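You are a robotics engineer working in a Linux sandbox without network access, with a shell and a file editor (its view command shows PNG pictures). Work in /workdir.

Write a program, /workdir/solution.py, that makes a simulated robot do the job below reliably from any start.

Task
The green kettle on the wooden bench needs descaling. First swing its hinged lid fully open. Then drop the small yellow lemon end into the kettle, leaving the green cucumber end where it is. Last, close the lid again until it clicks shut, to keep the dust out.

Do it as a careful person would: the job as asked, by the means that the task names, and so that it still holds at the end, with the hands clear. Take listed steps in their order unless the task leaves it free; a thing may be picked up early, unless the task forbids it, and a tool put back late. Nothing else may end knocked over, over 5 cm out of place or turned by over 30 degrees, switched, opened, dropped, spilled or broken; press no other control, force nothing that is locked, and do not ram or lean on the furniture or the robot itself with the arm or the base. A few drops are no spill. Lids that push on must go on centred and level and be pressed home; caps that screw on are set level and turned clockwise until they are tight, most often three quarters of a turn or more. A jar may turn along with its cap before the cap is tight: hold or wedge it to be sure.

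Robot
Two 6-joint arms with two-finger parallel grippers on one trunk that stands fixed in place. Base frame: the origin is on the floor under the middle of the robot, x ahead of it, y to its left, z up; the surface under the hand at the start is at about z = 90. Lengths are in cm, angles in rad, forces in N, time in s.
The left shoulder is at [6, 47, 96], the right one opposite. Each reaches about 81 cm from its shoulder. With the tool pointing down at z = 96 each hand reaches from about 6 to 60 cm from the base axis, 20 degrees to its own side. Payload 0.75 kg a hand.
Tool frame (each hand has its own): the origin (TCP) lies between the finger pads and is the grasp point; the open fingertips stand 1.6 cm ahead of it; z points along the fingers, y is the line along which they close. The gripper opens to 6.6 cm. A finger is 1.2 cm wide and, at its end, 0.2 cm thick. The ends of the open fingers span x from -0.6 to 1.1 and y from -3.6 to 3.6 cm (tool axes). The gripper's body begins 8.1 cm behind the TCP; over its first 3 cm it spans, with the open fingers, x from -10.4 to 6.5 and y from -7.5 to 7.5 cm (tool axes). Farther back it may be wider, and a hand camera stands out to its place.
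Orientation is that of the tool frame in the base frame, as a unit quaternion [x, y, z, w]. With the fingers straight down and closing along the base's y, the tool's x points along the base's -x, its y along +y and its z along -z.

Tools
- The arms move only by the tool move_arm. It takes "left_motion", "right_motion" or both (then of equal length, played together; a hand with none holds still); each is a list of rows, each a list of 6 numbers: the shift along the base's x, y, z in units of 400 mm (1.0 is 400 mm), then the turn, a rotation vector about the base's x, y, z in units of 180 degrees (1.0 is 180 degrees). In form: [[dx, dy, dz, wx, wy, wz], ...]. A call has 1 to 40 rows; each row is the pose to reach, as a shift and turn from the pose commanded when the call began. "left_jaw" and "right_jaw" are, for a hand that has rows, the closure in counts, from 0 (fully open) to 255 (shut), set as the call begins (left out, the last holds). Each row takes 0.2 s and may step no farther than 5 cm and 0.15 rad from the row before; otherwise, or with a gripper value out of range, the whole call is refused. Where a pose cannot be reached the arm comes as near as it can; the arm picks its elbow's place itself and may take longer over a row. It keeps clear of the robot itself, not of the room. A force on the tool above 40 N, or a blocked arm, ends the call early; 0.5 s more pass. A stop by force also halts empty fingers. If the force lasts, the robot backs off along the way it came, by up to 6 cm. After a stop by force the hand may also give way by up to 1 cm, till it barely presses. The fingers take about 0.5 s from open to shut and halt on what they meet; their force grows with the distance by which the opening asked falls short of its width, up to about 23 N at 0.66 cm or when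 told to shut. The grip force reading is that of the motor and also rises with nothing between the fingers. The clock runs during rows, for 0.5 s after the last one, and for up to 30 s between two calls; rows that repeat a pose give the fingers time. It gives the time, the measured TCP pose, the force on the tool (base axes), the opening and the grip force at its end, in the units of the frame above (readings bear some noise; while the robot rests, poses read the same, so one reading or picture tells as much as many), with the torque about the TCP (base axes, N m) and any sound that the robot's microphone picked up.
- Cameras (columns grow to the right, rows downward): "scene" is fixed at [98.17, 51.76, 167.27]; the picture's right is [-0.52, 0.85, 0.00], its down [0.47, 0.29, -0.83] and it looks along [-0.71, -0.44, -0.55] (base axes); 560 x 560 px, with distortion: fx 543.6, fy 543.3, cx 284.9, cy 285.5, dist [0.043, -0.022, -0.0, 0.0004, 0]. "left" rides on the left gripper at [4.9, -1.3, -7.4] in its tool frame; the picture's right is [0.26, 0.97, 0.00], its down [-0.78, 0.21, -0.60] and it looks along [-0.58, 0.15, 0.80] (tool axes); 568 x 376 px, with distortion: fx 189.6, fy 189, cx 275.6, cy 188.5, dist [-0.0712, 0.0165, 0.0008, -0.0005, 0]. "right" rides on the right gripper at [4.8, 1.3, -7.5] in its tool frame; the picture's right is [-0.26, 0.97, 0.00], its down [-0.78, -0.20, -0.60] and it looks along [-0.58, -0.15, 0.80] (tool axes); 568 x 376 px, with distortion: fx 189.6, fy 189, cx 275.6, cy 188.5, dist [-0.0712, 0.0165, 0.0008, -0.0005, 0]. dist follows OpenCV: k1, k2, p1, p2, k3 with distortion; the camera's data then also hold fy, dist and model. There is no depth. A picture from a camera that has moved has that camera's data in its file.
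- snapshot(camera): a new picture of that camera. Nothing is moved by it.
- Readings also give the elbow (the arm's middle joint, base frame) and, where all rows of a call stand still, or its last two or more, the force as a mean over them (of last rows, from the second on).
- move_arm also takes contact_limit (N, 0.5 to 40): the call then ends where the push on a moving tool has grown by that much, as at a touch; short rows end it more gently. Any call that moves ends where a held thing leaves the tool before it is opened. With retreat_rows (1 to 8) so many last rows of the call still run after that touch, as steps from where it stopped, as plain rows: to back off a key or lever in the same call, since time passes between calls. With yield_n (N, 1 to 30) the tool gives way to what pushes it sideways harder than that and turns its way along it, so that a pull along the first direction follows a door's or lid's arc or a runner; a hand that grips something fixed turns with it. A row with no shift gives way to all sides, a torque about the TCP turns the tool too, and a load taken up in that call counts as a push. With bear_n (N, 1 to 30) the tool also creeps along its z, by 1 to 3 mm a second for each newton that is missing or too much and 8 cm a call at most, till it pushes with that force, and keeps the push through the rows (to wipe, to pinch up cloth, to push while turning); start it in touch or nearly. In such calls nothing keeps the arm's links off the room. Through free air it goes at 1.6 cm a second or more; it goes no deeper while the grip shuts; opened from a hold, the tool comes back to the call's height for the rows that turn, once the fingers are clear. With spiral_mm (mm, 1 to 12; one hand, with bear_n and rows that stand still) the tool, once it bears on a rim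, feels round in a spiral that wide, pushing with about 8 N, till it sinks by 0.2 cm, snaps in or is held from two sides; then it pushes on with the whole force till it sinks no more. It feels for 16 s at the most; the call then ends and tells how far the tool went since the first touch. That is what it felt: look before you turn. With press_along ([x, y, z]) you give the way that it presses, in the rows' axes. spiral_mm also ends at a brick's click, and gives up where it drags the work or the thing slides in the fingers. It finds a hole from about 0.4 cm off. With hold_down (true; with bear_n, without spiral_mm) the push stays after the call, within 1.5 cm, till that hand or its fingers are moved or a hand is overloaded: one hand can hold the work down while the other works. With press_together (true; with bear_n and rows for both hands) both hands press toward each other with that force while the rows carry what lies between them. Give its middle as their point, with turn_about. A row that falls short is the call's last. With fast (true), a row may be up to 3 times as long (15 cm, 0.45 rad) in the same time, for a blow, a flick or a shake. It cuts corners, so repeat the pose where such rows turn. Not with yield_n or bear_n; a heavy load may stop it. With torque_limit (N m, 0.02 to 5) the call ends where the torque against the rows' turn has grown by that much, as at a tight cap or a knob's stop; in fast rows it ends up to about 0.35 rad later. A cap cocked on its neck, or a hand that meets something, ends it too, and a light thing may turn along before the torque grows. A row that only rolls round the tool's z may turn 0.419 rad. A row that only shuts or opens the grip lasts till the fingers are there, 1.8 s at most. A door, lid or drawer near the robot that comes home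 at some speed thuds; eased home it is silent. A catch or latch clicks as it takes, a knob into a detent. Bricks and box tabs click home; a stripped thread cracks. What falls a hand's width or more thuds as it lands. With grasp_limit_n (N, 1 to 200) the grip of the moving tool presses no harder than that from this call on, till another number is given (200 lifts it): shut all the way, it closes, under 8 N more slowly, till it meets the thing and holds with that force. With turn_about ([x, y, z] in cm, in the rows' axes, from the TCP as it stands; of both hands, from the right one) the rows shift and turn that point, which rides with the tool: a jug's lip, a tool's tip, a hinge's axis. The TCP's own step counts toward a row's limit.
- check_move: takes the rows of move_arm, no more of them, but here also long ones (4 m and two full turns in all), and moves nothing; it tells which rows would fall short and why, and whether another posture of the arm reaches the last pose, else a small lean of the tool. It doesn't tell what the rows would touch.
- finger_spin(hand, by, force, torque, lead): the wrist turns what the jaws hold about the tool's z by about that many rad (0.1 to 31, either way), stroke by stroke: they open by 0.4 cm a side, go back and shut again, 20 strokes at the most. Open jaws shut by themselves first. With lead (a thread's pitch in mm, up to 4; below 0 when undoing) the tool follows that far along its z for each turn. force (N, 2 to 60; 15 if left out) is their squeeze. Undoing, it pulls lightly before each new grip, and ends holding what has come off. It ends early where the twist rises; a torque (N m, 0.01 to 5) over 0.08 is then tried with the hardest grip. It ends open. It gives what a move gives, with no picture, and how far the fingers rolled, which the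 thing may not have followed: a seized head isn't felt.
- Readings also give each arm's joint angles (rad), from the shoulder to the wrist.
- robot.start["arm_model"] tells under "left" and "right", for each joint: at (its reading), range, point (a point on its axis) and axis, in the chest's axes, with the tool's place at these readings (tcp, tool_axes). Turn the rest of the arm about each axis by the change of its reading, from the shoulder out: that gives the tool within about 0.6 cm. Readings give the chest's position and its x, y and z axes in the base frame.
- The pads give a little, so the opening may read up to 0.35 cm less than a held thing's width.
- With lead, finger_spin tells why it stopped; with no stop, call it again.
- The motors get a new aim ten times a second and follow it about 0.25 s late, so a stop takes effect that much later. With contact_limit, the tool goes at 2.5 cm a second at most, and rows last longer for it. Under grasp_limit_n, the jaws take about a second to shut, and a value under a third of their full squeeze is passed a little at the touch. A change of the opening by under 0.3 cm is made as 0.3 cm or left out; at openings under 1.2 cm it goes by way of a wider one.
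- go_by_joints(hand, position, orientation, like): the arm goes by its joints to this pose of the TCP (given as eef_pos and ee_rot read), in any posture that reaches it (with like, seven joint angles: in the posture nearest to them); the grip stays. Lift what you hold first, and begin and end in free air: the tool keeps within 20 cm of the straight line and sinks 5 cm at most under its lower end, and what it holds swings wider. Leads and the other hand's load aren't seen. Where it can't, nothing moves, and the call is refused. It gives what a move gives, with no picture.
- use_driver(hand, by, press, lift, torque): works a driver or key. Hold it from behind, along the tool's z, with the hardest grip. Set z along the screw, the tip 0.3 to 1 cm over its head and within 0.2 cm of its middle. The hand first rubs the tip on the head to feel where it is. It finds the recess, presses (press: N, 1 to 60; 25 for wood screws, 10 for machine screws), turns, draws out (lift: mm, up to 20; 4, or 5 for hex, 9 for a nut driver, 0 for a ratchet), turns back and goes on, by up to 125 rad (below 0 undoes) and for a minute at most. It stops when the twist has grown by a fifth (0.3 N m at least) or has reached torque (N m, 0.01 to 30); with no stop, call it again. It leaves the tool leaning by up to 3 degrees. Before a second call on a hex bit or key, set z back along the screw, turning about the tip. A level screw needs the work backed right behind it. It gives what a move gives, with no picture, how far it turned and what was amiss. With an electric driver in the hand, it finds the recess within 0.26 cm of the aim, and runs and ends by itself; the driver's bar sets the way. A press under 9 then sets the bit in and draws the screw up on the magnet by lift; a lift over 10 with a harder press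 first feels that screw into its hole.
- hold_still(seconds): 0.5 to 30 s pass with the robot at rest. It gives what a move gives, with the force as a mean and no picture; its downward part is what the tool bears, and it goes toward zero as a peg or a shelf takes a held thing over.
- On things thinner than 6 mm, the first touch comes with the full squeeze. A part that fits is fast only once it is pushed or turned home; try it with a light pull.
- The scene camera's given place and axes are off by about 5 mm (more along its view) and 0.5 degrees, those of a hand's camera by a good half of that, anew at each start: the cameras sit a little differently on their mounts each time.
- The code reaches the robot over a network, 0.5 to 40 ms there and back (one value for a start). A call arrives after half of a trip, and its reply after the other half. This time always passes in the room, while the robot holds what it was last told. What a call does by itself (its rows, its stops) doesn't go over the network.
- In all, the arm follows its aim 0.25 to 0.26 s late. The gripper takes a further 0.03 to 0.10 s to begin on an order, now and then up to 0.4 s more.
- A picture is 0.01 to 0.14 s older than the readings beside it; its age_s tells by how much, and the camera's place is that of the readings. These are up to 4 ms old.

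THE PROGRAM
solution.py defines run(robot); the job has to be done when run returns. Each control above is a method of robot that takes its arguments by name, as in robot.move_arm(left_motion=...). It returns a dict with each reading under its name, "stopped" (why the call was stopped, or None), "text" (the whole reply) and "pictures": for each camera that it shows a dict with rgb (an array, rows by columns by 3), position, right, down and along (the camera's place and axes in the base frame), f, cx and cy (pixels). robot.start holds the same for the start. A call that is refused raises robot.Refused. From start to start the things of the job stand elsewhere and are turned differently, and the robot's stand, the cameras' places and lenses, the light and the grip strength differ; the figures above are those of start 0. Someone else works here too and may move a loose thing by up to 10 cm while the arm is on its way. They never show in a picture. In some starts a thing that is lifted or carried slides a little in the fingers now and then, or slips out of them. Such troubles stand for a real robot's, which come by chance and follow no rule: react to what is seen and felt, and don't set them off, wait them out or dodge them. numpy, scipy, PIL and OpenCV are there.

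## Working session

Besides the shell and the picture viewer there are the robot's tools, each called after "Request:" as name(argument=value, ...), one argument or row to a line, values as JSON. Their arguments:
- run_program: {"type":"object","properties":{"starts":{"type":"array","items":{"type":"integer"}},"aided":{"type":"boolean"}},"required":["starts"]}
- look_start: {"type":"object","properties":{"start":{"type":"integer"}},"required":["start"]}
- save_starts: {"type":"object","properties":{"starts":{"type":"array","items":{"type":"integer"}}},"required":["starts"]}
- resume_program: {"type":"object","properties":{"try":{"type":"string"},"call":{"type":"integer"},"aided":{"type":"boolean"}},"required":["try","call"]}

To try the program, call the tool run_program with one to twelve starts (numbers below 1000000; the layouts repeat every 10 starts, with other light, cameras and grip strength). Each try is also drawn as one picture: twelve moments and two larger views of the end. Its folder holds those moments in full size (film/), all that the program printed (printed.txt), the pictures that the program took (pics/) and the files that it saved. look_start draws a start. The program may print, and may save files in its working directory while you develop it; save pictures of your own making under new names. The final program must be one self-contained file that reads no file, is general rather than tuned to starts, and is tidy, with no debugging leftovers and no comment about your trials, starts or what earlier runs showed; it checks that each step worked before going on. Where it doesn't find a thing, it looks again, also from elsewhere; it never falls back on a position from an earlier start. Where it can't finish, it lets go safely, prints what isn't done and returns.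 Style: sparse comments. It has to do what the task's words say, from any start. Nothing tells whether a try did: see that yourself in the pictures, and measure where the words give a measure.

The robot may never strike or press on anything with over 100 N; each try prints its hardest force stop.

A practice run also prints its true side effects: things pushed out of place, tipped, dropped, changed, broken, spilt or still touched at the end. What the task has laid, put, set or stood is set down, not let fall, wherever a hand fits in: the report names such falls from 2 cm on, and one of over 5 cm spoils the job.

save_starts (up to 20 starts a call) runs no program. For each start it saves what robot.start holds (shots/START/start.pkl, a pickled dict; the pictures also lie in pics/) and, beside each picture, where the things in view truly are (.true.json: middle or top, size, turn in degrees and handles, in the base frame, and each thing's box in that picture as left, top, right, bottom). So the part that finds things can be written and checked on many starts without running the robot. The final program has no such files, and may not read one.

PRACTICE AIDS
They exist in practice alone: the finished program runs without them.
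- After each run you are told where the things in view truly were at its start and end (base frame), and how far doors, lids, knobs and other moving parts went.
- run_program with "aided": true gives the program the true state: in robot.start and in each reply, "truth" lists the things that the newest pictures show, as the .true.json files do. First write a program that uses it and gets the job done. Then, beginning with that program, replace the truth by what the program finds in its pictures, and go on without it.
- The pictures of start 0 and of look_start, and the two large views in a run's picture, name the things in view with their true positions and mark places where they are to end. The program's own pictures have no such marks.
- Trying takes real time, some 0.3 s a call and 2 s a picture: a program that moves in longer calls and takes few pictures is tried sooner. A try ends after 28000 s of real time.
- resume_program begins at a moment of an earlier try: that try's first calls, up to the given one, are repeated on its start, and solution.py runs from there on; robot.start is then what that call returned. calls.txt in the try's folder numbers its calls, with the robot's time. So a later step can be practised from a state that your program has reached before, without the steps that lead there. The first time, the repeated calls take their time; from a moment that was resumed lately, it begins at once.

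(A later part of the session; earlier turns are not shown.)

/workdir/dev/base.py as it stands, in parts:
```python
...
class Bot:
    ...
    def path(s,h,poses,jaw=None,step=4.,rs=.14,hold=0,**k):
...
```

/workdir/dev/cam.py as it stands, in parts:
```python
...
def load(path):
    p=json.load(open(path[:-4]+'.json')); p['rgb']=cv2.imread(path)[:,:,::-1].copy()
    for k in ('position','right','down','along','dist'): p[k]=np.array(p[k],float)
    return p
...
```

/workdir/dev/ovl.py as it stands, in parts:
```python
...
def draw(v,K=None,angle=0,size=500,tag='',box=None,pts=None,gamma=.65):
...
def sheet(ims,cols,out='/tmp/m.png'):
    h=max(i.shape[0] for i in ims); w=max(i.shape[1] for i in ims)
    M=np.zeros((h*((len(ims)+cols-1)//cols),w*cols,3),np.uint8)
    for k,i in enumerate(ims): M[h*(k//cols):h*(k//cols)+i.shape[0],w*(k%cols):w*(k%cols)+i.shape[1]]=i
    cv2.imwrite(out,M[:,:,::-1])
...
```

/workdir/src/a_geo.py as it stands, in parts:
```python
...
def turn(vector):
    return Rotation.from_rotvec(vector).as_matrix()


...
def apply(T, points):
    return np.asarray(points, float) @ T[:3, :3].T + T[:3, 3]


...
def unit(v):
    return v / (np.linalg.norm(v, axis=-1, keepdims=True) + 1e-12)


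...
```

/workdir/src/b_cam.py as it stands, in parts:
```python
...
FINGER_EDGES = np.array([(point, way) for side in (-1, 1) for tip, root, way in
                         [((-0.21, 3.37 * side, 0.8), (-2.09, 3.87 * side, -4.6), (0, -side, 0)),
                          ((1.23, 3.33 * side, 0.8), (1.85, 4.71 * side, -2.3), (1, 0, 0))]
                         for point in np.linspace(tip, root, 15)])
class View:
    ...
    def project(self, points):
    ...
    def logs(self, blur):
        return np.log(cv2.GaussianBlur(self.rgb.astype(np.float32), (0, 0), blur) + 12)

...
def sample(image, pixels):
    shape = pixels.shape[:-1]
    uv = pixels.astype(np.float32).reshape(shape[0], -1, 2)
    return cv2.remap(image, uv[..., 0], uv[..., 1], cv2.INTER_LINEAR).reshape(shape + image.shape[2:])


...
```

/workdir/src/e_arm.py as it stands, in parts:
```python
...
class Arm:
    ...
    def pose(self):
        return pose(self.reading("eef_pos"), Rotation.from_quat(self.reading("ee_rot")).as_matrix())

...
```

```bash
cd /workdir/dev; for f in base.py fing.py fing2b.py fing3.py fing5.py fing7.py; do echo "=== $f"; cat $f; done; ls /workdir/shots | head -50; ls /tmp/*.pkl
```

```text
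=== base.py
import numpy as np, pickle, cv2
from scipy.spatial.transform import Rotation as Rot
np.set_printoptions(precision=2,suppress=True,linewidth=200)
def tool(az,pitch,roll=0):
    az,pitch,roll=np.radians([az,pitch,roll])
    z=np.array([np.cos(pitch)*np.cos(az),np.cos(pitch)*np.sin(az),-np.sin(pitch)])
    y=np.array([-np.sin(az),np.cos(az),0]); x=np.cross(y,z)
    return np.c_[x,y,z]@Rot.from_rotvec([0,0,roll]).as_matrix()
def ry(a): return Rot.from_rotvec([0,np.radians(a),0]).as_matrix()
class Bot:
    def __init__(s,robot,cmd=None):
        s.r=robot; s.st=dict(robot.start); s.log=[]; s.shots=[]
        s.cmd=cmd or {h:s.pose(h) for h in ('left','right')}
    def pose(s,h):
        return np.array(s.st[h+'_eef_pos'],float),Rot.from_quat(s.st[h+'_ee_rot']).as_matrix()
    def upd(s,r):
        s.st.update(r); return r
    def note(s,r):
        s.upd(r); s.log.append((dict(s.cmd),{k:v for k,v in r.items() if k not in('pictures','truth')})); return r
    def show(s,h,tag=''):
        t=s.st
        print(f"{tag:7s} #{len(s.log)}",h[0],np.array(t[h+'_eef_pos']),'err',np.array(t[h+'_eef_pos'])-s.cmd[h][0],'F',np.array(t[h+'_force']),'op',t[h+'_opening'],t['stopped'] or '',[l for l in t['text'].split('\n') if not l.startswith(('left','right','chest','t:','taken','stopped'))] or '')
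    def path(s,h,poses,jaw=None,step=4.,rs=.14,hold=0,**k):
        p0,R0=s.cmd[h]; rows=[]; pa,Ra=p0,R0
        for p,R in poses:
            p=np.array(p,float); R=Ra if R is None else R
            w=Rot.from_matrix(R@Ra.T).as_rotvec()
            n=max(1,int(np.ceil(max(np.linalg.norm(p-pa)/step,np.linalg.norm(w)/rs))))
            for i in range(1,n+1):
                Ri=Rot.from_rotvec(w*i/n).as_matrix()@Ra
                rows.append((pa+(p-pa)*i/n,Ri))
            pa,Ra=p,R
        rows+= [rows[-1]]*hold
        for i in range(0,len(rows),40):
            ch=rows[i:i+40]; pa,Ra=s.cmd[h]
            m=[list(map(float,np.r_[(p-pa)/40,Rot.from_matrix(R@Ra.T).as_rotvec()/np.pi])) for p,R in ch]
            a={h+'_motion':m}
            if jaw is not None: a[h+'_jaw']=int(jaw)
            r=s.upd(s.r.move_arm(**a,**k))
            s.cmd[h]=s.pose(h) if r['stopped'] else ch[-1]
            s.note(r)
            if r['stopped']: break
        return r
    def go(s,h,p,R=None,**k): return s.path(h,[(p,R)],**k)
    def jaw(s,h,v,n=3,**k):
        return s.note(s.r.move_arm(**{h+'_motion':[[0]*6]*n,h+'_jaw':int(v)},**k))
    def snap(s,c):
        r=s.upd(s.r.snapshot(camera=c)); s.shots.append((c,r,dict(s.st,pictures=None))); return r['pictures'][c]
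    def save(s):
        pickle.dump(s.log,open('log.pkl','wb')); pickle.dump(s.cmd,open('cmd.pkl','wb'))
def lid(b):
    b.snap('scene')
    return [(t.get('now'),t['centre']) for t in b.st['truth'] if t['name'] in('kettle lid','kettle')]
def fk(b,h,q):
    m=b.r.start['arm_model'][h] if 'arm_model' in b.r.start else ARM[h]; R=np.eye(3); t=np.zeros(3); ax=[]; pt=[]
    for i in range(7):
        a=np.array(m['axis'][i],float); p=np.array(m['point'][i])
        ax.append(R@a); pt.append(R@p+t)
        r=Rot.from_rotvec(a*(q[i]-m['at'][i])).as_matrix()
        t=t+R@(p-r@p); R=R@r
    tcp=R@np.array(m['tcp'])+t; ax=np.array(ax)
    J=np.vstack([np.cross(ax,tcp-np.array(pt)).T,20*ax.T])
    return tcp+[0,0,96],R@np.array(m['tool_axes']).T,J
def ik(b,h,p,R,q):
    q=np.array(q,float)
    for _ in range(60):
        pp,RR,J=fk(b,h,q); e=np.r_[p-pp,20*Rot.from_matrix(R@RR.T).as_rotvec()]
        if np.linalg.norm(e)<.01: break
        d=J.T@np.linalg.solve(J@J.T+np.eye(6),e); q+=d*min(1,.3/np.abs(d).max())
    return q,np.linalg.norm(e)
FLIP=[.5,.3,0,1.3,-1.5,-1.,-1.7]
def by_joints(b,h,p,R,like):
    q1,e=ik(b,h,p,R,like); q0=np.array(b.st[h+'_joint angles'])
    n=int(np.ceil(np.abs(q1-q0).max()/1.1))
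    for i in range(1,n+1):
        q=q0+(q1-q0)*i/n; pp,RR,_=fk(b,h,q) if i<n else (p,R,0)
        r=b.upd(b.r.go_by_joints(hand=h,position=list(map(float,pp)),orientation=list(map(float,Rot.from_matrix(RR).as_quat())),like=list(map(float,q))))
        b.cmd[h]=(pp,RR); b.note(r)
ARM= {'left': {'at': [-0.00157, -0.33545, 0.0, 1.58389, -0.00035, 1.90014, -0.00401], 'range': [[-3.05433, 3.05433], [-1.81514, 1.22173], [0.0, 0.0], [0.03491, 3.10669], [-3.05433, 3.05433], [-1.8326, 2.19911], [-3.05433, 3.05433]], 'point': [[6.0, 47.0, -4.8], [6.0, 47.0, 0.0], [6.0, 47.0, 0.0], [1.75, 46.99, 30.29], [20.72, 47.02, 36.62], [30.2, 47.04, 39.79], [30.13, 47.04, 29.32]], 'axis': [[0.0, 0.0, -1.0], [-0.0016, 1.0, 0.0], [0.0, 0.0, 0.0], [-0.0016, 1.0, 0.0], [-0.9485, -0.0015, -0.3168], [-0.0017, 1.0, 0.0003], [0.0071, -0.0003, 1.0]], 'slides': [False, False, False, False, False, False, False], 'tcp': [30.07, 47.04, 19.82], 'tool_axes': [[-1.0, 0.0016, 0.0063], [0.0016, 1.0, 0.0003], [-0.0063, 0.0003, -1.0]]}, 'right': {'at': [0.00017, -0.33493, 0.0, 1.58458, -0.00192, 1.90031, -0.00367], 'range': [[-3.05433, 3.05433], [-1.81514, 1.22173], [0.0, 0.0], [0.03491, 3.10669], [-3.05433, 3.05433], [-1.8326, 2.19911], [-3.05433, 3.05433]], 'point': [[6.0, -47.0, -4.81], [6.0, -47.0, 0.0], [6.0, -47.0, 0.0], [1.76, -47.0, 30.29], [20.74, -47.0, 36.6], [30.23, -46.99, 39.76], [30.14, -47.01, 29.29]], 'axis': [[0.0, 0.0, 1.0], [-0.0002, 1.0, 0.0], [0.0, 0.0, 0.0], [-0.0002, 1.0, 0.0], [0.9489, 0.0002, 0.3157], [0.0004, 1.0, -0.0018], [-0.0084, -0.0018, -1.0]], 'slides': [False, False, False, False, False, False, False], 'tcp': [30.07, -47.03, 19.79], 'tool_axes': [[-1.0, -0.0024, 0.0076], [-0.0025, 1.0, -0.0018], [-0.0076, -0.0018, -1.0]]}}
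=== fing.py
from cam import *
import glob
ims=[]
for cam in ('left','right'):
    P=[load(f'../shots/{s}/pics/000_{cam}.png') for s in range(20)]
    E=np.mean([cv2.Canny(cv2.GaussianBlur(p['rgb'],(0,0),.8),40,120)>0 for p in P],0)
    M=np.mean([p['rgb'].max(2)<70 for p in P],0)
    q=dict(P[0]); q['rgb']=np.dstack([np.clip(E*600,0,255),M*160,M*160]).astype(np.uint8)
    ims.append(crop(q,(275,165),(100,60),4,[],True))
for s in (1,3):
    F=sorted(glob.glob(f'../runs/009_start{s}/pics/*_left.png'))
    ims+= [cv2.resize(load(f)['rgb'],(400,265),interpolation=cv2.INTER_AREA) for f in F[-4:]]
top=np.hstack(ims[:2]); bot=np.vstack([np.hstack(ims[2:6]),np.hstack(ims[6:])])
cv2.imwrite('/tmp/m.png',np.vstack([top,bot])[:,:,::-1])
=== fing2b.py
import sys; sys.path.insert(0,'/workdir/dev')
from fing2 import *
D=[]
for run in sorted(glob.glob('runs/01[89]*')+glob.glob('runs/02[01]*')):
    V=[(w,T) for w,T in open_views(run,'left') if T[2,2]<-0.7]
    if not V: continue
    v=V[0][0]; C=np.mean([np.linalg.inv(T)@w.pose for w,T in V],0)
    v.rgb=np.mean([w.rgb for w,T in V],0).astype(np.uint8)[...,[0,0,0]]
    D.append((v,C,lines(v),run))
for s in range(20):
    st=pickle.load(open(f'shots/{s}/start.pkl','rb')); cam='right'; v=View(cam,st['pictures'][cam]); v.rgb=v.rgb[...,[0,0,0]]
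    T=pose(st[cam+'_eef_pos'],Rotation.from_quat(st[cam+'_ee_rot']).as_matrix()); D.append((v,np.linalg.inv(T)@v.pose,lines(v),f'shots{s}'))
print(np.array([[l[0] for l in d[2]] for d in D]).min(0))
pickle.dump([(d[3],d[0].name,d[1],[ (d[0].rays(l[1])@d[0].pose[:3,:3]) for l in d[2]]) for d in D],open('/tmp/fing.pkl','wb'))
sheet([draw(d[0],box=(276,215,170),pts=np.vstack([l[1] for l in d[2]]),size=300) for d in [D[i] for i in (0,4,9,24)]],4)
=== fing3.py
import sys; sys.path.insert(0,'/workdir/dev')
from ovl import *
from scipy.optimize import least_squares
D=pickle.load(open('/tmp/fing.pkl','rb')); N=len(D)
E0=np.r_[-.1,3.3,-2.2,3.8,1.1,3.45,2.3,5.8]
def res(p):
    E=p[:8].reshape(2,2,2); d=p[8:].reshape(N,6); out=[]
    for (run,cam,C,R),e in zip(D,d):
        eye=C[:3,3]+e[:3]; Rm=turn(e[3:])@C[:3,:3]
        for k,rays in enumerate(R):
            side=(-1 if k<2 else 1)*(1 if cam=='left' else -1)
            a,b=[np.array([x,side*y,z]) for (x,y),z in zip(E[k%2],(1.6,-5))]
            n=unit(np.cross(a-eye,b-eye)); r=189*(rays[::3]@Rm.T)@n/1.0
            out.append(np.sign(r)*np.sqrt(np.log1p(r*r)))
        out+= [e[:3]/0.3,e[3:]/0.005]
    return np.concatenate(out+[(p[:8]-E0)/np.array([.3,.02,.5,.5,.05,.3,.5,.5])])
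p=np.r_[E0,np.zeros(6*N)]
p[:8]=least_squares(lambda q:res(np.r_[q,p[8:]]),p[:8]).x; print(p[:8])
r=least_squares(res,p,x_scale=np.r_[np.ones(8),np.tile([1,1,1,.02,.02,.02],N)],max_nfev=25); p=r.x
print(p[:8].reshape(4,2)); print('median px',np.median(np.abs(r.fun)))
d=p[8:].reshape(N,6); L=np.array([x[1]=='left' for x in D]); print('mean',d[L,:3].mean(0),d[~L,:3].mean(0),'sd',d[:,:3].std(0),np.degrees(d[:,3:].std(0)))
for (run,cam,C,R),e in zip(D,d):
    if cam=='left': print(run[9:],e[:3],end='; ')
for k in range(4):
    rays=D[0][3][k][[0,-1]]@D[0][2][:3,:3].T; eye=D[0][2][:3,3]+d[0,:3]; side=-1 if k<2 else 1
    a,b=[np.array([x,side*y,z]) for (x,y),z in zip(p[:8].reshape(2,2,2)[k%2],(1.6,-5))]
    print([ (a+(b-a)*np.linalg.lstsq(np.c_[b-a,-r_],eye-a,rcond=None)[0][0]) for r_ in rays])
pickle.dump({(x[0],x[1]):e for x,e in zip(D,d)},open('/tmp/fing_d.pkl','wb'))
print()
F=r.fun[:-8].reshape(N,46)[:,:40].reshape(N,4,10)
print('left',np.median(F[L],0),'right',np.median(F[~L],0),sep='\n')
print(np.degrees(d[L,3:].mean(0)),np.degrees(d[~L,3:].mean(0)))
=== fing5.py
import sys,time; sys.path.insert(0,'/workdir/dev')
from fing2 import *
B=pickle.load(open('/tmp/fing_d.pkl','rb'))
if not os.path.exists('/tmp/fv.pkl'):
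  S=[]
  for run in sorted(glob.glob('runs/01[89]*')+glob.glob('runs/02[01]*')):
    V=[(w,T) for w,T in open_views(run,'left') if T[2,2]<-0.7][:3]
    if not V: continue
    v=loadv(run+'/pics/000_left.png'); T=v.pose@np.linalg.inv(np.linalg.inv(V[0][1])@V[0][0].pose); S.append((run,[(v,T)]+V,B[run,'left'][:3]))
  for s in range(20):
    st=pickle.load(open(f'shots/{s}/start.pkl','rb')); cam='right'; v=View(cam,st['pictures'][cam])
    T=pose(st[cam+'_eef_pos'],Rotation.from_quat(st[cam+'_ee_rot']).as_matrix()); S.append((s,[(v,T)],B[f'shots{s}',cam][:3]))
  pickle.dump(S,open('/tmp/fv.pkl','wb'))
S=pickle.load(open('/tmp/fv.pkl','rb'))
def me(shots,levels,gain,lin):
    shades = [view.logs(0.7)[..., 0] for view, _ in shots]
    if lin: shades=[np.exp(s/2)/5 for s in shades]
    error = np.zeros(3)
    for step,n,o in levels:
        tries = error + step * np.array(list(itertools.product(range(-n, n+1), repeat=3)))
        points, off = FINGER_EDGES[:, 0] - tries[:, None], o * FINGER_EDGES[:, 1]
        score = -0.03 * (tries ** 2).sum(1)
        for shade, (view, T) in zip(shades, shots):
            outside, inside = (sample(shade, view.project(apply(T, side))) for side in (points + off, points - off))
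            score += np.tanh(gain * (outside - inside)).mean(1)
        error = tries[score.argmax()]
    return error
for args in [([(.1,11,.08),(.04,6,.05)],1.5,0),([(.1,11,.08),(.04,6,.05)],1,1),([(.1,11,.08),(.04,6,.05)],3,1)]:
    print(args)
    for name,sel in (('L start',lambda s:s[1][:1] if len(s[1])>1 else None),('L all',lambda s:s[1] if len(s[1])>1 else None),('R',lambda s:s[1] if len(s[1])==1 else None)):
        E=np.array([me(sel(s),*args)-s[2] for s in S if sel(s)]); print(' ',name,E.mean(0),E.std(0),np.abs(E).max(0))
=== fing7.py
src=open('/workdir/dev/fing5.py').read(); exec(src[:src.index('for args in')])
s=[s for s in S if s[0]=='runs/020_start21'][0]; v,T=s[1][3]
sh=np.exp(v.logs(0.7)[...,0]/2)/5
for e in ([-.14,-.06,.02],[-.4,.2,.84],s[2]):
    P=FINGER_EDGES[:,0]-e; o=FINGER_EDGES[:,1]
    st=np.arange(-.5,.501,.02); pr=sample(sh,v.project(apply(T,P[:,None]+st[None,:,None]*o[:,None]))); g=pr[:,4:]-pr[:,:-4]
    print(e); print(st[2:-2][g.argmax(1)].reshape(4,15)[:,::2])
print(g.max(1).reshape(4,15)[:,::2])
0
1
10
11
12
13
14
15
16
17
18
19
2
3
4
5
6
7
8
9
/tmp/I.pkl
/tmp/I2.pkl
/tmp/fing.pkl
/tmp/fing_d.pkl
/tmp/fv.pkl
/tmp/lem.pkl
```

```bash
cd /workdir; cat dev/sum.py dev/tr.py dev/vw.py dev/lemstat3.py dev/t_lemon.py; ls runs/021_start27 runs/021_start27/pics | head -40
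```

```text
import sys,re,os
# one-line summaries of runs
for run in sys.argv[1:]:
    L=open(run+'/trace.txt').read().split('\n'); out=[]; n=0; sees=[]; last=''
    for l in L:
        m=re.match(r'#(\d+)',l)
        if m: n=int(m[1])
        l2=re.sub(r'(\d\.\d\d)\d+',r'\1',l); l2=re.sub(r' +',' ',l2).replace('[ ','[').replace(' ]',']')
        if 'stopped' in l:
            out.append(f"#{n}STOP({'40N' if 'force on the tool' in l else 'left' if 'left the tool' in l else l[l.index('stopped'):][:70]})")
        if 'heard' in l: out.append(f"#{n}"+re.search(r'heard: ([^\']*)',l)[1])
        if l.startswith('  * pull'): last=l2[3:]
        elif l.startswith('  * swing'): lastsw=l2[3:]
        elif l.startswith('  * see'):
            m=re.search(r'(\S+)/(\S+)$',l); sees.append((float(m[1]),float(m[2])))
        elif l.startswith('  * lemon'):
            if 'False' in l: out.append(f'#{n}nolemon')
        elif l.startswith(('  * resync','  * holder')): pass
        elif l.startswith('  * '):
            if l.startswith('  * ease'): out.append(last)
            out.append(l2[3:])
    pr=open(run+'/printed.txt').read().strip()
    print(run[5:],f'n={n}',f'minmatch {min(s[0] for s in sees):.2f} minlead {min([s[0]-s[1] for s in sees if s[0]!=s[1]]+[9]):.2f} |' if sees else '','; '.join(out),('PRINTED: '+pr[-300:]) if pr else '')
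import sys,re
# compact trace: python3 dev/tr.py run [from [to]]
run=sys.argv[1]; a=int(sys.argv[2]) if len(sys.argv)>2 else 0; b=int(sys.argv[3]) if len(sys.argv)>3 else 9999
n=0; last=''
for l in open(run+'/trace.txt'):
    l=l.rstrip(); m=re.match(r'#(\d+)',l)
    if m: n=int(m[1])
    if not a<=n<=b: continue
    if ' snap ' in l:
        t=l.split(' ',3)[3] if l.count(' ')>2 else ''
        parts=[p for p in t.split('; ') if p not in last]
        last+=t if False else ''; last=t
        l=' '.join(l.split(' ')[:3])+' '+'; '.join(parts)
    l=re.sub(r'(\d\.\d\d)\d+',r'\1',l); l=re.sub(r' +',' ',l).replace('[ ','[').replace(' ]',']')
    if l.startswith(' * see'):
        m=re.match(r' \* see (\w+) (\S+) (\[.*?\]) (\[.*?\]) off (\[.*?\]) (\S+)',l); l=f' * see {m[2]} off {m[5]} {m[6]}'
    print(l,end='' if ' snap ' in l else '\n')
import sys; sys.path.insert(0,'/workdir/dev')
from ovl import *
# vw.py run:call ...   crops round the fingers, with the model's fingertips
ims=[]
box=(276,150,120)
for a in sys.argv[1:]:
    if a.startswith('box='): box=eval(a[4:]); continue
    run,n=a.split(':'); n=int(n); kept,log,F=snaps('runs/'+run); v=loadv(F[n])
    r=[l for l in log if l[0]<=n and 'left_eef_pos' in l[3]][-1][3]; pts=None
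    if v.name!='scene':
        T=pose(r[v.name+'_eef_pos'],Rotation.from_quat(r[v.name+'_ee_rot']).as_matrix()); o=r[v.name+'_opening']/2
        pts=v.project(apply(T,[(0,o,1.6),(0,-o,1.6),(0,0,1.6),(0,0,0)]))
    ims.append(draw(v,box=box if v.name!='scene' else (280,330,200),tag=a,pts=pts,size=400,gamma=.8))
sheet(ims,3)
import pickle,numpy as np
np.set_printoptions(precision=2,suppress=True,linewidth=200)
R=pickle.load(open('/tmp/lem.pkl','rb')); T=np.array([r[3] for r in R]); X=np.array([r[4:] for r in R],float)
area,viv,v85,ar,ay,rg,rg50,st,d,x,y=X.T
old=(viv>=np.maximum(.88,2*ar))&(rg<=.24)&(st>.7)&(st<1.25)
new=(v85>np.maximum(.9,2*ar))&(rg<=.24)&(rg>-.02)&(st>.7)&(st<1.3)&(ay<.1)
for m in old,new: print((m&T).sum(),T.sum(),(m&~T).sum())
for i in np.flatnonzero(new&~T): print('FP',*R[i][:3],X[i])
for i in np.flatnonzero(~new&T): print('miss',*R[i][:3],X[i])
import sys; sys.path.insert(0,'/workdir/dev')
from ovl import *
exec(open('/workdir/src/d_lemon.py').read())
for s in sorted(int(s) for s in os.listdir('/workdir/shots')):
    f=f'/workdir/shots/{s}/pics/000_scene.png'; v=loadv(f); T=json.load(open(f[:-4]+'.true.json'))['things']
    T={t['name']:np.array(t['centre']) for t in T}; K=pose([46.3,T['kettle'][1],90])
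    print(s,*[(p-T.get('lemon end',0))[:2] for p in find_ends(v,K,True)],'|',*[(p-T.get('cucumber end',0))[:2] for p in find_ends(v,K,False)])
kept,log,F=snaps('/workdir/runs/014_start0'); K=[k for k in kept if k[0]==68][0][2]
for n in F:
    v=loadv(F[n]); P=find_ends(v,K,True)
    if P: print(n,v.name,P)
print([yellow_on_floor(loadv(F[n]),K) for n in (70,73)])
runs/021_start27:
calls.txt
film
film.png
kept.pkl
pics
printed.txt
solution.py
trace.txt

runs/021_start27/pics:
000_left.json
000_left.png
000_right.json
000_right.png
000_scene.json
000_scene.png
001_scene.json
001_scene.png
007_right.json
007_right.png
011_left.json
011_left.png
012_left.json
012_left.png
015_left.json
015_left.png
021_right.json
021_right.png
023_right.json
023_right.png
037_scene.json
037_scene.png
039_scene.json
039_scene.png
041_scene.json
041_scene.png
043_scene.json
043_scene.png
045_scene.json
```

```bash
cd /workdir; cat dev/fing2.py dev/ovl.py; python3 dev/tr.py runs/021_start27 60 130 | head -90
```

```text
import sys; sys.path.insert(0,'/workdir/dev')
from ovl import *
src=open('/workdir/dev/fing1.py').read(); exec(src[src.index('L2='):src.index('D=[]')])
def open_views(run,cam):
    kept,log,F=snaps(run); out=[]
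    for n,f in F.items():
        if not f.endswith(cam+'.png'): continue
        r=[l for l in log if l[0]<=n and 'left_eef_pos' in l[3]]
        if not r: continue
        r=r[-1][3]
        if r[cam+'_opening']>6.5:
            v=loadv(f); out.append((v,pose(r[cam+'_eef_pos'],Rotation.from_quat(r[cam+'_ee_rot']).as_matrix())))
    return out
if __name__=='__main__':
  D=[]
  for run in sorted(glob.glob('runs/01[89]*')+glob.glob('runs/02[01]*')):
    for cam in ('left','right'):
        V=open_views(run,cam); v=V[0][0]
        C=np.mean([np.linalg.inv(T)@w.pose for w,T in V],0); sd=np.std([(np.linalg.inv(T)@w.pose)[:3,3] for w,T in V],0)
        v.rgb=np.mean([w.rgb for w,T in V],0).astype(np.uint8)
        ls=lines(v); D.append((v,C,ls,run))
        if len(D)<7: print(run,cam,len(V),C[:3,3],sd)
  print(np.array([[l[0] for l in d[2]] for d in D]).min(0))
  pickle.dump([(d[3],d[0].name,d[1],[ (d[0].rays(l[1])@d[0].pose[:3,:3]) for l in d[2]]) for d in D],open('/tmp/fing.pkl','wb'))
  sheet([draw(d[0],box=(276,215,170),pts=np.vstack([l[1] for l in d[2]]),size=400) for d in [D[i] for i in (0,8,48)]],3)
import sys,pickle,glob,json,os
exec(''.join(open(f'/workdir/src/{n}.py').read() for n in ('a_geo','b_cam','c_kettle')))
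np.set_printoptions(precision=2,suppress=True,linewidth=200)
def loadv(f):
    p=json.load(open(f[:-4]+'.json')); p['rgb']=cv2.imread(f)[:,:,::-1].copy(); return View(f[:-4].split('_')[-1],p)
def snaps(run):
    kept,log=pickle.load(open(f'{run}/kept.pkl','rb'))
    F=sorted(glob.glob(f'{run}/pics/*.png'))[3:]
    N=[l[0] for l in log if l[1]=='snapshot']
    return kept,log,dict(zip(N,F))
def draw(v,K=None,angle=0,size=500,tag='',box=None,pts=None,gamma=.65):
    if K is not None:
        _,uv,_,kinds,_=outline(v,K,angle)
        if box is None:
            u=np.clip(uv,0,v.rgb.shape[1::-1]); box=(*((u.max(0)+u.min(0))/2),np.ptp(u,axis=0).max()/2+12)
    cx,cy,e=box; s=size/(2*e)
    im=cv2.warpAffine(v.rgb,np.array([[s,0,(e-cx+.5)*s-.5],[0,s,(e-cy+.5)*s-.5]]),(size,size),flags=cv2.INTER_CUBIC)
    im=(255*(im/255.)**gamma).astype(np.uint8)
    col=[(255,0,0),(0,255,255),(255,255,0),(255,0,255)]
    def dot(u,c): 
        if np.abs(u).max()<3000: cv2.circle(im,tuple(int(x*16) for x in (u-[cx-e,cy-e]+.5)*s-.5),18,c,-1,cv2.LINE_AA,4)
    if K is not None:
        for u,k in zip(uv,kinds): dot(u,col[k])
    for u in (pts if pts is not None else []): dot(u,(0,255,0))
    cv2.putText(im,tag,(3,14),0,.5,(255,255,255)); return im
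def sheet(ims,cols,out='/tmp/m.png'):
    h=max(i.shape[0] for i in ims); w=max(i.shape[1] for i in ims)
    M=np.zeros((h*((len(ims)+cols-1)//cols),w*cols,3),np.uint8)
    for k,i in enumerate(ims): M[h*(k//cols):h*(k//cols)+i.shape[0],w*(k%cols):w*(k%cols)+i.shape[1]]=i
    cv2.imwrite(out,M[:,:,::-1])
if __name__=='__main__':
    run=sys.argv[1]; kept,log,F=snaps(run); ims=[]
    K={k[0]:k for k in kept}
    for n in (map(int,sys.argv[2:]) if len(sys.argv)>2 else K):
        v=loadv(F[n])
        ims.append(draw(v,K[n][2],K[n][3],tag=f'#{n} {v.name}') if n in K else draw(v,box=(276,170,110) if v.name!='scene' else (280,280,280),tag=f'#{n} {v.name}'))
    sheet(ims,3)
#60 move l [38.99 17.44 91.74] F [-11. 8. 1.] op 5.4
#61 move l [39.13 17.22 91.74] F [-6. 4. 2.] op 0.0
 * grasp [-0.22 -0.17 0.05] 0.0
#62 move l [39.18 17.21 91.76] F [-1. 2. -1.] op 5.4
#63 move l [37.11 18.96 107.04] F [-1. 1. -9.] op 5.4
#64 snap scene lid 81.8; lem [40.8, 15.8, 90.9] -96.0; ket [49.4, -1.0, 99.8] 0.0#65 snap left #66 snap scene #67 snap right  * see 82.0 off [0.04 0.06 -0.01] 0.66/0.53
#68 move l [35.16 11.23 114.29] F [-2. 0. -8.] op 6.59
#69 snap left  * see 82.0 off [-0.13 -0.1 0.02] 0.68/0.55
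#70 move l [36.7 19.89 105.41] F [1. -1. 4.] op 6.59
#71 snap left  * lemon 15 True [40.41 16.52 89.76] [array([39.91, 25.91, 90.])]
#72 move l [37.43 19.3 99.05] F [1. -2. 7.] op 6.59
#73 snap left  * lemon 8 True [40.25 16.41 89.8] [array([39.76, 25.72, 90.])]
#74 move l [38.51 17.73 94.82] F [3. -2. 7.] op 6.59
#75 snap left  * lemon 3.5 True [40.2 16.3 89.81] [array([39.61, 25.64, 90.])]
#76 move l [39.05 17.33 93.75] F [-9. 7. 0.] op 5.44
#77 move l [39.65 16.79 91.73] F [-10. 10. 0.] op 5.44
#78 move l [39.78 16.65 91.79] F [-9. 6. -1.] op 0.0
 * grasp [-0.15 -0.02 -0.02] 0.0
#79 move l [39.78 16.66 91.79] F [-2. 3. -2.] op 5.4
#80 move l [37.94 18.27 107.19] F [-0. -0. -9.] op 5.4
#81 snap scene lem [41.4, 15.1, 90.9] -96.0#82 snap left #83 snap scene #84 snap right  * see 82.0 off [-0.01 -0.02 0.03] 0.67/0.52
#85 move l [35.07 11.46 114.31] F [0. 1. -7.] op 6.59
#86 snap left  * see 82.0 off [0.05 0.05 -0.01] 0.68/0.55
#87 move l [37.55 19.7 105.32] F [1. -2. 5.] op 6.59
#88 snap left  * lemon 15 True [41.06 15.85 89.69] [array([39.94, 25.9 , 90.])]
#89 move l [38.12 18.47 98.76] F [3. -2. 8.] op 6.59
#90 snap left  * lemon 8 True [40.94 15.71 89.76] [array([39.74, 25.7 , 90.])]
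#91 move l [39.28 17.26 94.72] F [4. -0. 7.] op 6.59
#92 snap left  * lemon 3.5 True [40.77 15.68 89.81] [array([39.65, 25.62, 90.])]
#93 move l [39.59 16.74 93.64] F [-8. 10. -1.] op 5.4
#94 move l [40.15 16.18 91.71] F [-11. 10. 1.] op 5.4
#95 move l [40.31 16.04 91.75] F [-6. 5. -0.] op 0.0
 * grasp [-0.1 -0.03 0.01] 0.0
#96 move l [40.29 16.01 91.74] F [2. -3. 2.] op 5.37
#97 move l [38.2 17.8 107.05] F [-1. 0. -10.] op 5.37
#98 snap scene lem [41.9, 14.5, 90.9] -96.0#99 snap left #100 snap scene #101 snap right  * see 82.0 off [-0.03 0.02 -0.01] 0.67/0.53
#102 move l [35.07 11.19 114.41] F [0. 1. -8.] op 6.59
#103 snap left  * see 82.0 off [0.03 0.01 0.01] 0.68/0.55
#104 move l [37.91 18.89 105.56] F [1. -2. 4.] op 6.59
#105 snap left  * lemon 15 True [41.61 15.17 89.63] [array([39.8 , 25.93, 90.])]
#106 move l [38.59 17.98 98.75] F [3. -1. 7.] op 6.59
#107 snap left  * lemon 8 True [41.39 15.09 89.78] [array([39.68, 25.75, 90.])]
#108 move l [39.83 16.58 94.64] F [2. 0. 6.] op 6.59
#109 snap left  * lemon 3.5 True [41.3 15.01 89.8] [array([39.72, 25.64, 90.])]
#110 move l [40.17 16.18 93.67] F [-10. 10. -2.] op 5.4
#111 move l [40.85 15.46 91.72] F [-10. 10. 0.] op 5.4
#112 move l [40.93 15.25 91.78] F [-8. 8. -0.] op 0.0
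 * grasp [-0.25 -0.07 0.03] 0.0
#113 move l [40.97 15.2 91.79] F [3. -3. 2.] op 5.4
#114 move l [39.09 16.83 107.26] F [-1. 0. -9.] op 5.4
#115 snap scene lem [42.6, 13.7, 90.9] -95.0#116 snap left #117 snap scene #118 snap right  * see 82.0 off [-0.02 -0.07 0.04] 0.69/0.53
#119 move l [35.07 11.44 114.55] F [10. -10. 7.] op 6.59
#120 snap left  * see 82.0 off [-0.03 0.03 -0.] 0.67/0.55
#121 move l [37.7 18.91 104.77] F [1. -2. 6.] op 6.59
#122 snap left  * lemon 15 True [42.18 14.44 89.64] [array([40.08, 25.84, 90.])]
#123 move l [39.16 17.13 98.9] F [-8. 8. -1.] op 6.59
#124 snap left  * lemon 8 True [42.1 14.34 89.74] [array([39.89, 25.74, 90.])]
#125 move l [40.57 15.77 94.81] F [3. -1. 7.] op 6.59
#126 snap left  * lemon 3.5 True [42.01 14.27 89.79] [array([40.31, 25.34, 90.])]
#127 move l [40.8 15.29 93.64] F [3. -3. 6.] op 5.4
#128 move l [41.4 14.7 91.72] F [-13. 9. 1.] op 5.4
#129 move l [41.67 14.56 91.75] F [-7. 7. -0.] op 0.0
 * grasp [-0.24 -0.01 0.05] 0.0
#130 move l [41.65 14.55 91.74] F [2. -2. 1.] op 5.4
```

```bash
cd /workdir; cat > dev/fing8.py <<'EOF'
import sys,time; sys.path.insert(0,'/workdir/dev')
from ovl import *
def me(view,T,levels=((.1,11,.08),(.04,6,.05)),gain=1,pw=.5,div=5):
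    shade=np.exp(view.logs(0.7)[...,0]*pw)/div
    error = np.zeros(3)
    for step,n,o in levels:
        tries = error + step * np.array(list(itertools.product(range(-n, n+1), repeat=3)))
        points, off = FINGER_EDGES[:, 0] - tries[:, None], o * FINGER_EDGES[:, 1]
        outside, inside = (sample(shade, view.project(apply(T, side))) for side in (points + off, points - off))
        s=np.tanh(gain * (outside - inside))
        score = -0.03 * (tries ** 2).sum(1)+s.mean(1)
        error = tries[score.argmax()]
    return error,s[score.argmax()].reshape(4,15).mean(1)
S=[]
for s in range(20):
    st=pickle.load(open(f'shots/{s}/start.pkl','rb'))
    for cam in ('left','right'):
        v=View(cam,st['pictures'][cam]); T=pose(st[cam+'_eef_pos'],Rotation.from_quat(st[cam+'_ee_rot']).as_matrix()); S.append((s,cam,v,T))
if __name__=='__main__':
    t=time.time(); R=[me(v,T) for s,cam,v,T in S]; print((time.time()-t)/40)
    E=np.array([r[0] for r in R]); Q=np.array([r[1] for r in R])
    for i in range(20): print(i,E[2*i],Q[2*i],E[2*i+1],Q[2*i+1])
    print(E[::2].mean(0),E[::2].std(0),E[1::2].mean(0),E[1::2].std(0))
    ims=[]
    for i in (0,1,10,11,20,21):
        s,cam,v,T=S[i]; ims.append(draw(v,box=(276,215,130),pts=v.project(apply(T,FINGER_EDGES[:,0]-E[i])),size=500,tag=f'{s} {cam}'))
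    sheet(ims,3)
EOF
python3 dev/fing8.py
```

```text
0.11108341217041015
0 [-0.26  0.1  -0.56] [0.82 0.67 0.22 0.5 ] [ 0.06  0.16 -0.28] [0.74 0.79 0.56 0.85]
1 [ 0.3  -0.1  -0.54] [0.71 0.74 0.31 0.19] [ 0.1  -0.04  0.04] [0.51 0.66 0.56 0.76]
2 [ 0.3  -0.06 -0.44] [0.79 0.84 0.51 0.4 ] [ 0.26 -0.24  0.16] [0.49 0.69 0.69 0.81]
3 [ 0.26 -0.04 -0.12] [0.74 0.82 0.2  0.28] [ 0.1   0.04 -0.14] [0.64 0.75 0.71 0.77]
4 [ 0.3  -0.16 -0.7 ] [0.77 0.81 0.26 0.43] [-0.24 -0.14 -0.06] [0.72 0.81 0.74 0.85]
5 [ 0.34  0.3  -0.68] [0.75 0.79 0.59 0.53] [-0.46 -0.16  0.02] [0.52 0.64 0.62 0.72]
6 [ 0.3   0.14 -0.46] [0.74 0.82 0.24 0.28] [ 0.2   0.16 -0.3 ] [0.52 0.7  0.6  0.69]
7 [ 0.26  0.06 -0.44] [0.79 0.81 0.19 0.23] [ 0.14 -0.06 -0.28] [0.56 0.69 0.64 0.75]
8 [ 0.5   0.06 -0.38] [0.74 0.84 0.46 0.45] [-0.26 -0.16 -0.22] [0.65 0.72 0.67 0.83]
9 [ 0.16 -0.4  -0.54] [0.74 0.8  0.3  0.34] [-0.04 -0.14 -0.18] [0.64 0.74 0.64 0.75]
10 [ 0.3  -0.14 -0.14] [0.77 0.81 0.31 0.3 ] [ 0.54 -0.36 -0.48] [0.58 0.64 0.61 0.75]
11 [ 0.1  -0.06  0.04] [0.74 0.84 0.27 0.27] [ 0.3  0.  -0.3] [0.67 0.71 0.6  0.83]
12 [ 0.44  0.44 -0.54] [0.6  0.73 0.44 0.35] [ 0.06 -0.06 -0.16] [0.54 0.59 0.71 0.79]
13 [ 0.2 -0.2 -0.4] [0.76 0.84 0.27 0.25] [-0.36 -0.06  0.06] [0.65 0.78 0.8  0.84]
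14 [ 0.06 -0.06 -0.38] [0.72 0.79 0.22 0.4 ] [ 0.   -0.24  0.3 ] [0.59 0.7  0.52 0.75]
15 [ 0.5  -0.1  -0.46] [0.71 0.75 0.53 0.45] [ 0.    0.24 -0.14] [0.62 0.71 0.72 0.84]
16 [-0.14 -0.1  -0.02] [0.81 0.85 0.3  0.55] [ 0.34  0.1  -0.62] [0.63 0.75 0.65 0.81]
17 [-0.34 -0.36  0.62] [0.77 0.83 0.33 0.1 ] [-0.16 -0.04  0.16] [0.57 0.76 0.75 0.85]
18 [ 0.2   0.34 -0.66] [0.61 0.8  0.46 0.49] [-0.3  -0.14  0.18] [0.57 0.68 0.68 0.83]
19 [ 0.06 -0.4   0.06] [0.66 0.8  0.32 0.35] [-0.1   0.24  0.06] [0.6  0.71 0.69 0.76]
[ 0.19 -0.04 -0.34] [0.22 0.22 0.32] [ 0.01 -0.05 -0.11] [0.25 0.16 0.23]
```

View /tmp/m.png

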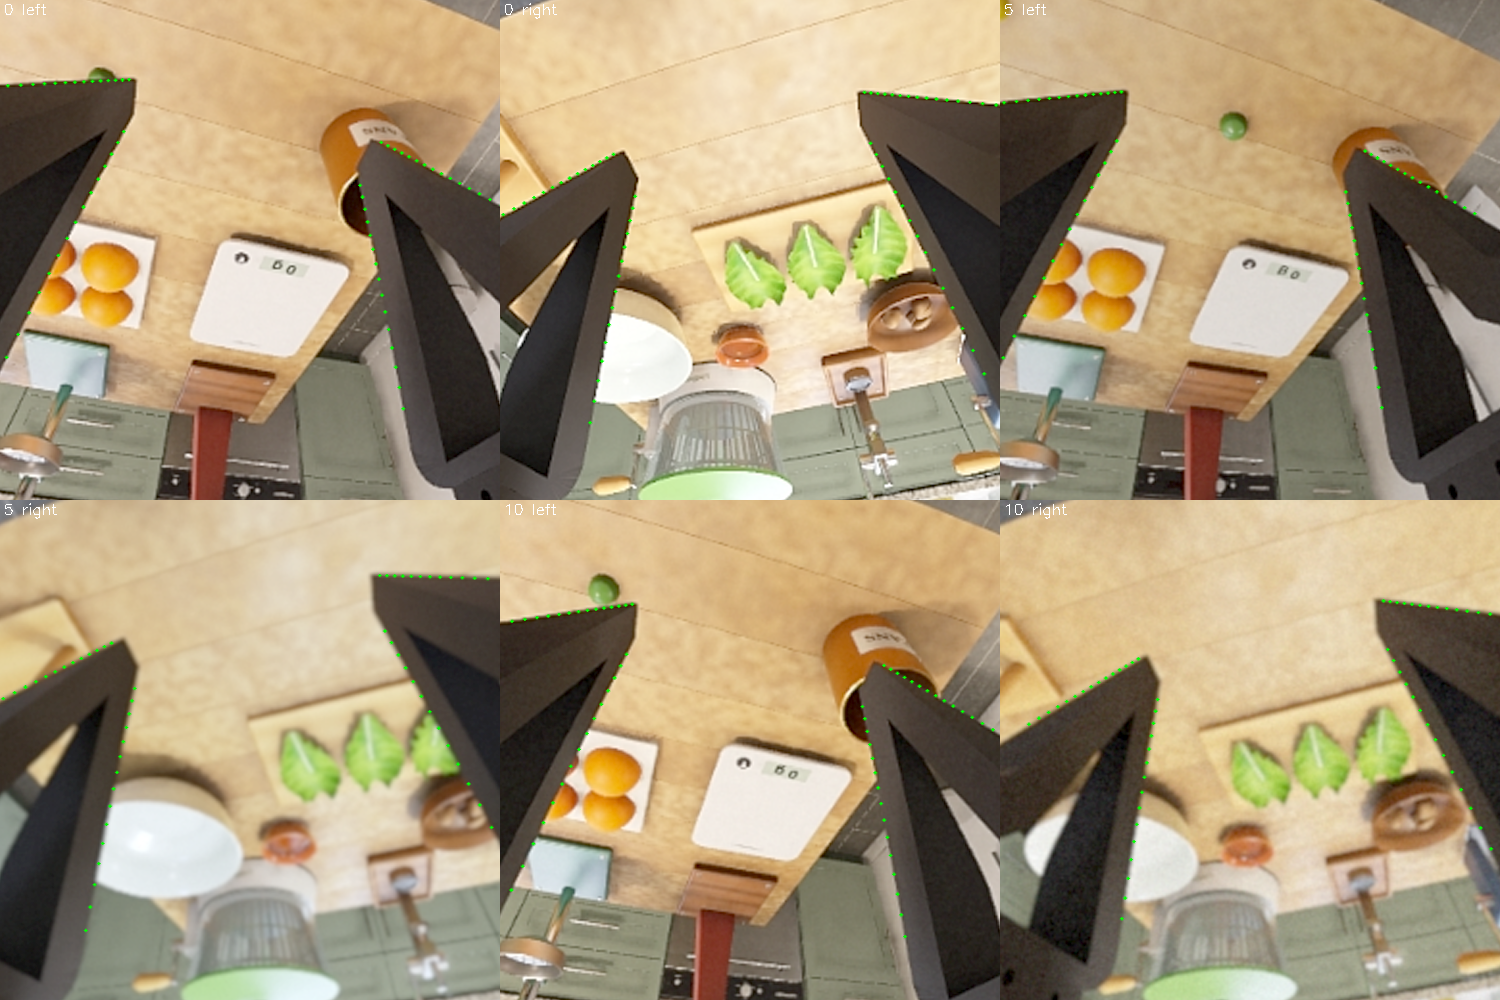

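```bash
cd /workdir; cat > dev/fing9.py <<'EOF'
import sys; sys.path.insert(0,'/workdir/dev')
from fing8 import *
from scipy.optimize import least_squares
FV=pickle.load(open('/tmp/fv.pkl','rb'))
D=[]
def edges(views,e):
    st=np.arange(-.2,.2001,.01); P=FINGER_EDGES[:,0]-e; o=FINGER_EDGES[:,1]; G=0
    for v,T in views:
        sh=np.exp(v.logs(0.6)[...,0]); pr=sample(sh,v.project(apply(T,P[:,None]+st[None,:,None]*o[:,None]))); G=G+(pr[:,6:]-pr[:,:-6])/len(views)
    k=G.argmax(1); Q=P+st[3:-3][k][:,None]*o
    v,T=views[0]; C=np.linalg.inv(T)@v.pose
    return C[:3,3],unit(Q-C[:3,3]),np.clip(G.max(1)/30,0,1)*(k>0)*(k<G.shape[1]-1)
for name,views,_ in FV:
    e,_=me(*views[0]); D.append((name,views[0][0].name,e,*edges(views,e)))
N=len(D); L=np.array([d[1]=='left' for d in D]); print(N,L.sum())
E0=np.r_[-.21,3.37,-2.09,3.87,1.23,3.33,1.85,4.71]; Z=[(.8,-4.6),(.8,-2.3)]
def res(p,sep=False):
    E=p[:8].reshape(2,2,2); d=p[8:].reshape(N,6); out=[]
    for (run,cam,e0,eye,rays,w),e in zip(D,d):
        for k in range(4):
            side=-1 if k<2 else 1
            a,b=[np.array([x,side*y,z]) for (x,y),z in zip(E[k%2],Z[k%2])]
            n=unit(np.cross(a-eye-e[:3],b-eye-e[:3])); r=189*(rays[15*k:15*k+15]@turn(e[3:]).T)@n*w[15*k:15*k+15]*2
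            out.append(np.sign(r)*np.sqrt(np.log1p(r*r)))
        out+= [e[:3]/0.25,e[3:]/0.004]
    return np.concatenate(out+[(p[:8]-E0)/np.array([.5,.03,.5,.5,.5,.3,.5,.5])])
p=np.r_[E0,np.concatenate([np.r_[d[2],0,0,0] for d in D])]
from scipy.sparse import lil_matrix
Sp=lil_matrix((66*N+8,len(p))); Sp[:,:8]=1
for i in range(N): Sp[66*i:66*i+66,8+6*i:14+6*i]=1
r=least_squares(res,p,jac_sparsity=Sp,x_scale=np.r_[np.ones(8),np.tile([1,1,1,.02,.02,.02],N)],max_nfev=60); p=r.x
print(p[:8].reshape(4,2)); print('median',np.median(np.abs(r.fun)))
d=p[8:].reshape(N,6); print('mean',d[L,:3].mean(0),d[~L,:3].mean(0),'sd',d[L,:3].std(0),d[~L,:3].std(0),np.degrees(d[:,3:].std(0)))
F=r.fun[:-8].reshape(N,66)[:,:60].reshape(N,4,15)
print('left',np.median(F[L],0),'right',np.median(F[~L],0),sep='\n')
print(np.degrees(d[L,3:].mean(0)),np.degrees(d[~L,3:].mean(0)))
pickle.dump({(x[0],x[1]):e for x,e in zip(D,d)},open('/tmp/fing_d2.pkl','wb'))
for x,e in zip(D,d):
    if x[1]=='left': print(x[0][9:],x[2],e[:3],x[3])
EOF
python3 dev/fing9.py
```

```text
45 25
[[-0.31  3.34]
 [-2.21  3.85]
 [ 1.06  3.84]
 [ 1.71  5.11]]
median 0.2265856922278296
mean [ 0.08 -0.   -0.09] [-0.1  -0.05  0.11] sd [0.2  0.2  0.23] [0.25 0.15 0.23] [0.11 0.11 0.13]
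left
[[ 0.02  0.03 -0.04  0.01 -0.07 -0.01 -0.07  0.11  0.06  0.12 -0.03 -0.04 -0.14 -0.21 -0.1 ]
 [ 0.04  0.07  0.12  0.11  0.1   0.06  0.01  0.04 -0.05  0.02 -0.06 -0.2  -0.01 -0.09  0.03]
 [ 0.06  0.01  0.02  0.13 -0.01  0.05  0.06  0.12  0.08 -0.14 -0.1   0.04 -0.05  0.01 -0.02]
 [ 0.38  0.13  0.13  0.06  0.06 -0.   -0.01  0.03 -0.04 -0.09  0.09 -0.12  0.04 -0.17 -0.13]]
right
[[-0.02  0.03  0.01  0.19 -0.05 -0.44 -0.33  0.18  0.1   0.09  0.29 -0.04 -0.12 -0.27 -0.17]
 [ 0.18  0.02  0.05 -0.05 -0.03  0.01  0.07  0.1   0.04  0.07 -0.09 -0.09 -0.17 -0.04  0.06]
 [-0.04  0.05 -0.02  0.09 -0.01 -0.06 -0.04  0.07 -0.01  0.07 -0.06 -0.11 -0.23 -0.01  0.  ]
 [ 0.    0.06  0.07 -0.06 -0.11 -0.   -0.05  0.09  0.09  0.05 -0.05  0.03 -0.07 -0.02  0.12]]
[-0.05  0.01 -0.  ] [-0.04 -0.02  0.01]
start1 [ 0.26 -0.1  -0.58] [ 0.18 -0.1  -0.29] [ 4.87 -1.3  -7.38]
start3 [ 0.2  -0.1  -0.08] [ 0.12 -0.05  0.05] [ 4.85 -1.26 -7.42]
start5 [ 0.3   0.3  -0.64] [ 0.21  0.27 -0.41] [ 4.84 -1.3  -7.42]
start6 [ 0.3   0.06 -0.5 ] [ 0.22  0.12 -0.28] [ 4.8  -1.26 -7.4 ]
start10 [ 0.3  -0.14 -0.14] [ 0.21 -0.1   0.12] [ 4.89 -1.29 -7.41]
start12 [ 0.36  0.44 -0.52] [ 0.29  0.39 -0.3 ] [ 4.85 -1.3  -7.37]
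start14 [ 0.1  -0.06 -0.44] [-0.01 -0.05 -0.16] [ 4.87 -1.26 -7.39]
start7 [ 0.24  0.1  -0.34] [ 0.14  0.08 -0.08] [ 4.87 -1.31 -7.41]
start8 [ 0.46  0.1  -0.38] [ 0.36  0.07 -0.12] [ 4.88 -1.32 -7.4 ]
start9 [ 0.2  -0.44 -0.66] [ 0.1  -0.44 -0.43] [ 4.81 -1.3  -7.41]
start11 [ 0.06 -0.04  0.04] [-0.01 -0.03  0.25] [ 4.86 -1.34 -7.4 ]
start13 [ 0.2  -0.2  -0.36] [ 0.12 -0.17 -0.17] [ 4.86 -1.3  -7.45]
start15 [ 0.44 -0.04 -0.42] [ 0.32 -0.06 -0.15] [ 4.89 -1.29 -7.44]
start16 [-0.2  -0.14 -0.04] [-0.29 -0.13  0.16] [ 4.85 -1.23 -7.41]
start17 [ 0.1  -0.14 -0.44] [ 0.01 -0.13 -0.19] [ 4.89 -1.26 -7.45]
start18 [ 0.16  0.34 -0.68] [ 0.07  0.34 -0.5 ] [ 4.87 -1.28 -7.39]
start19 [ 0.06 -0.4   0.06] [-0.05 -0.35  0.26] [ 4.85 -1.36 -7.43]
start20 [ 0.1  -0.3  -0.34] [-0.02 -0.26 -0.07] [ 4.88 -1.31 -7.45]
start21 [-0.14 -0.1  -0.12] [-0.24 -0.08  0.19] [ 4.84 -1.24 -7.42]
start22 [ 0.44  0.16 -0.34] [ 0.36  0.12 -0.09] [ 4.83 -1.26 -7.39]
start23 [-0.04  0.4   0.1 ] [-0.11  0.4   0.22] [ 4.86 -1.31 -7.43]
start24 [ 0.26 -0.04 -0.58] [ 0.18 -0.02 -0.41] [ 4.84 -1.21 -7.4 ]
start25 [0.06 0.04 0.12] [-0.03  0.06  0.31] [ 4.84 -1.29 -7.4 ]
start26 [ 0.46  0.   -0.36] [ 0.34 -0.   -0.07] [ 4.85 -1.27 -7.42]
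start27 [-0.34  0.1  -0.14] [-0.45  0.1   0.05] [ 4.85 -1.26 -7.4 ]
```

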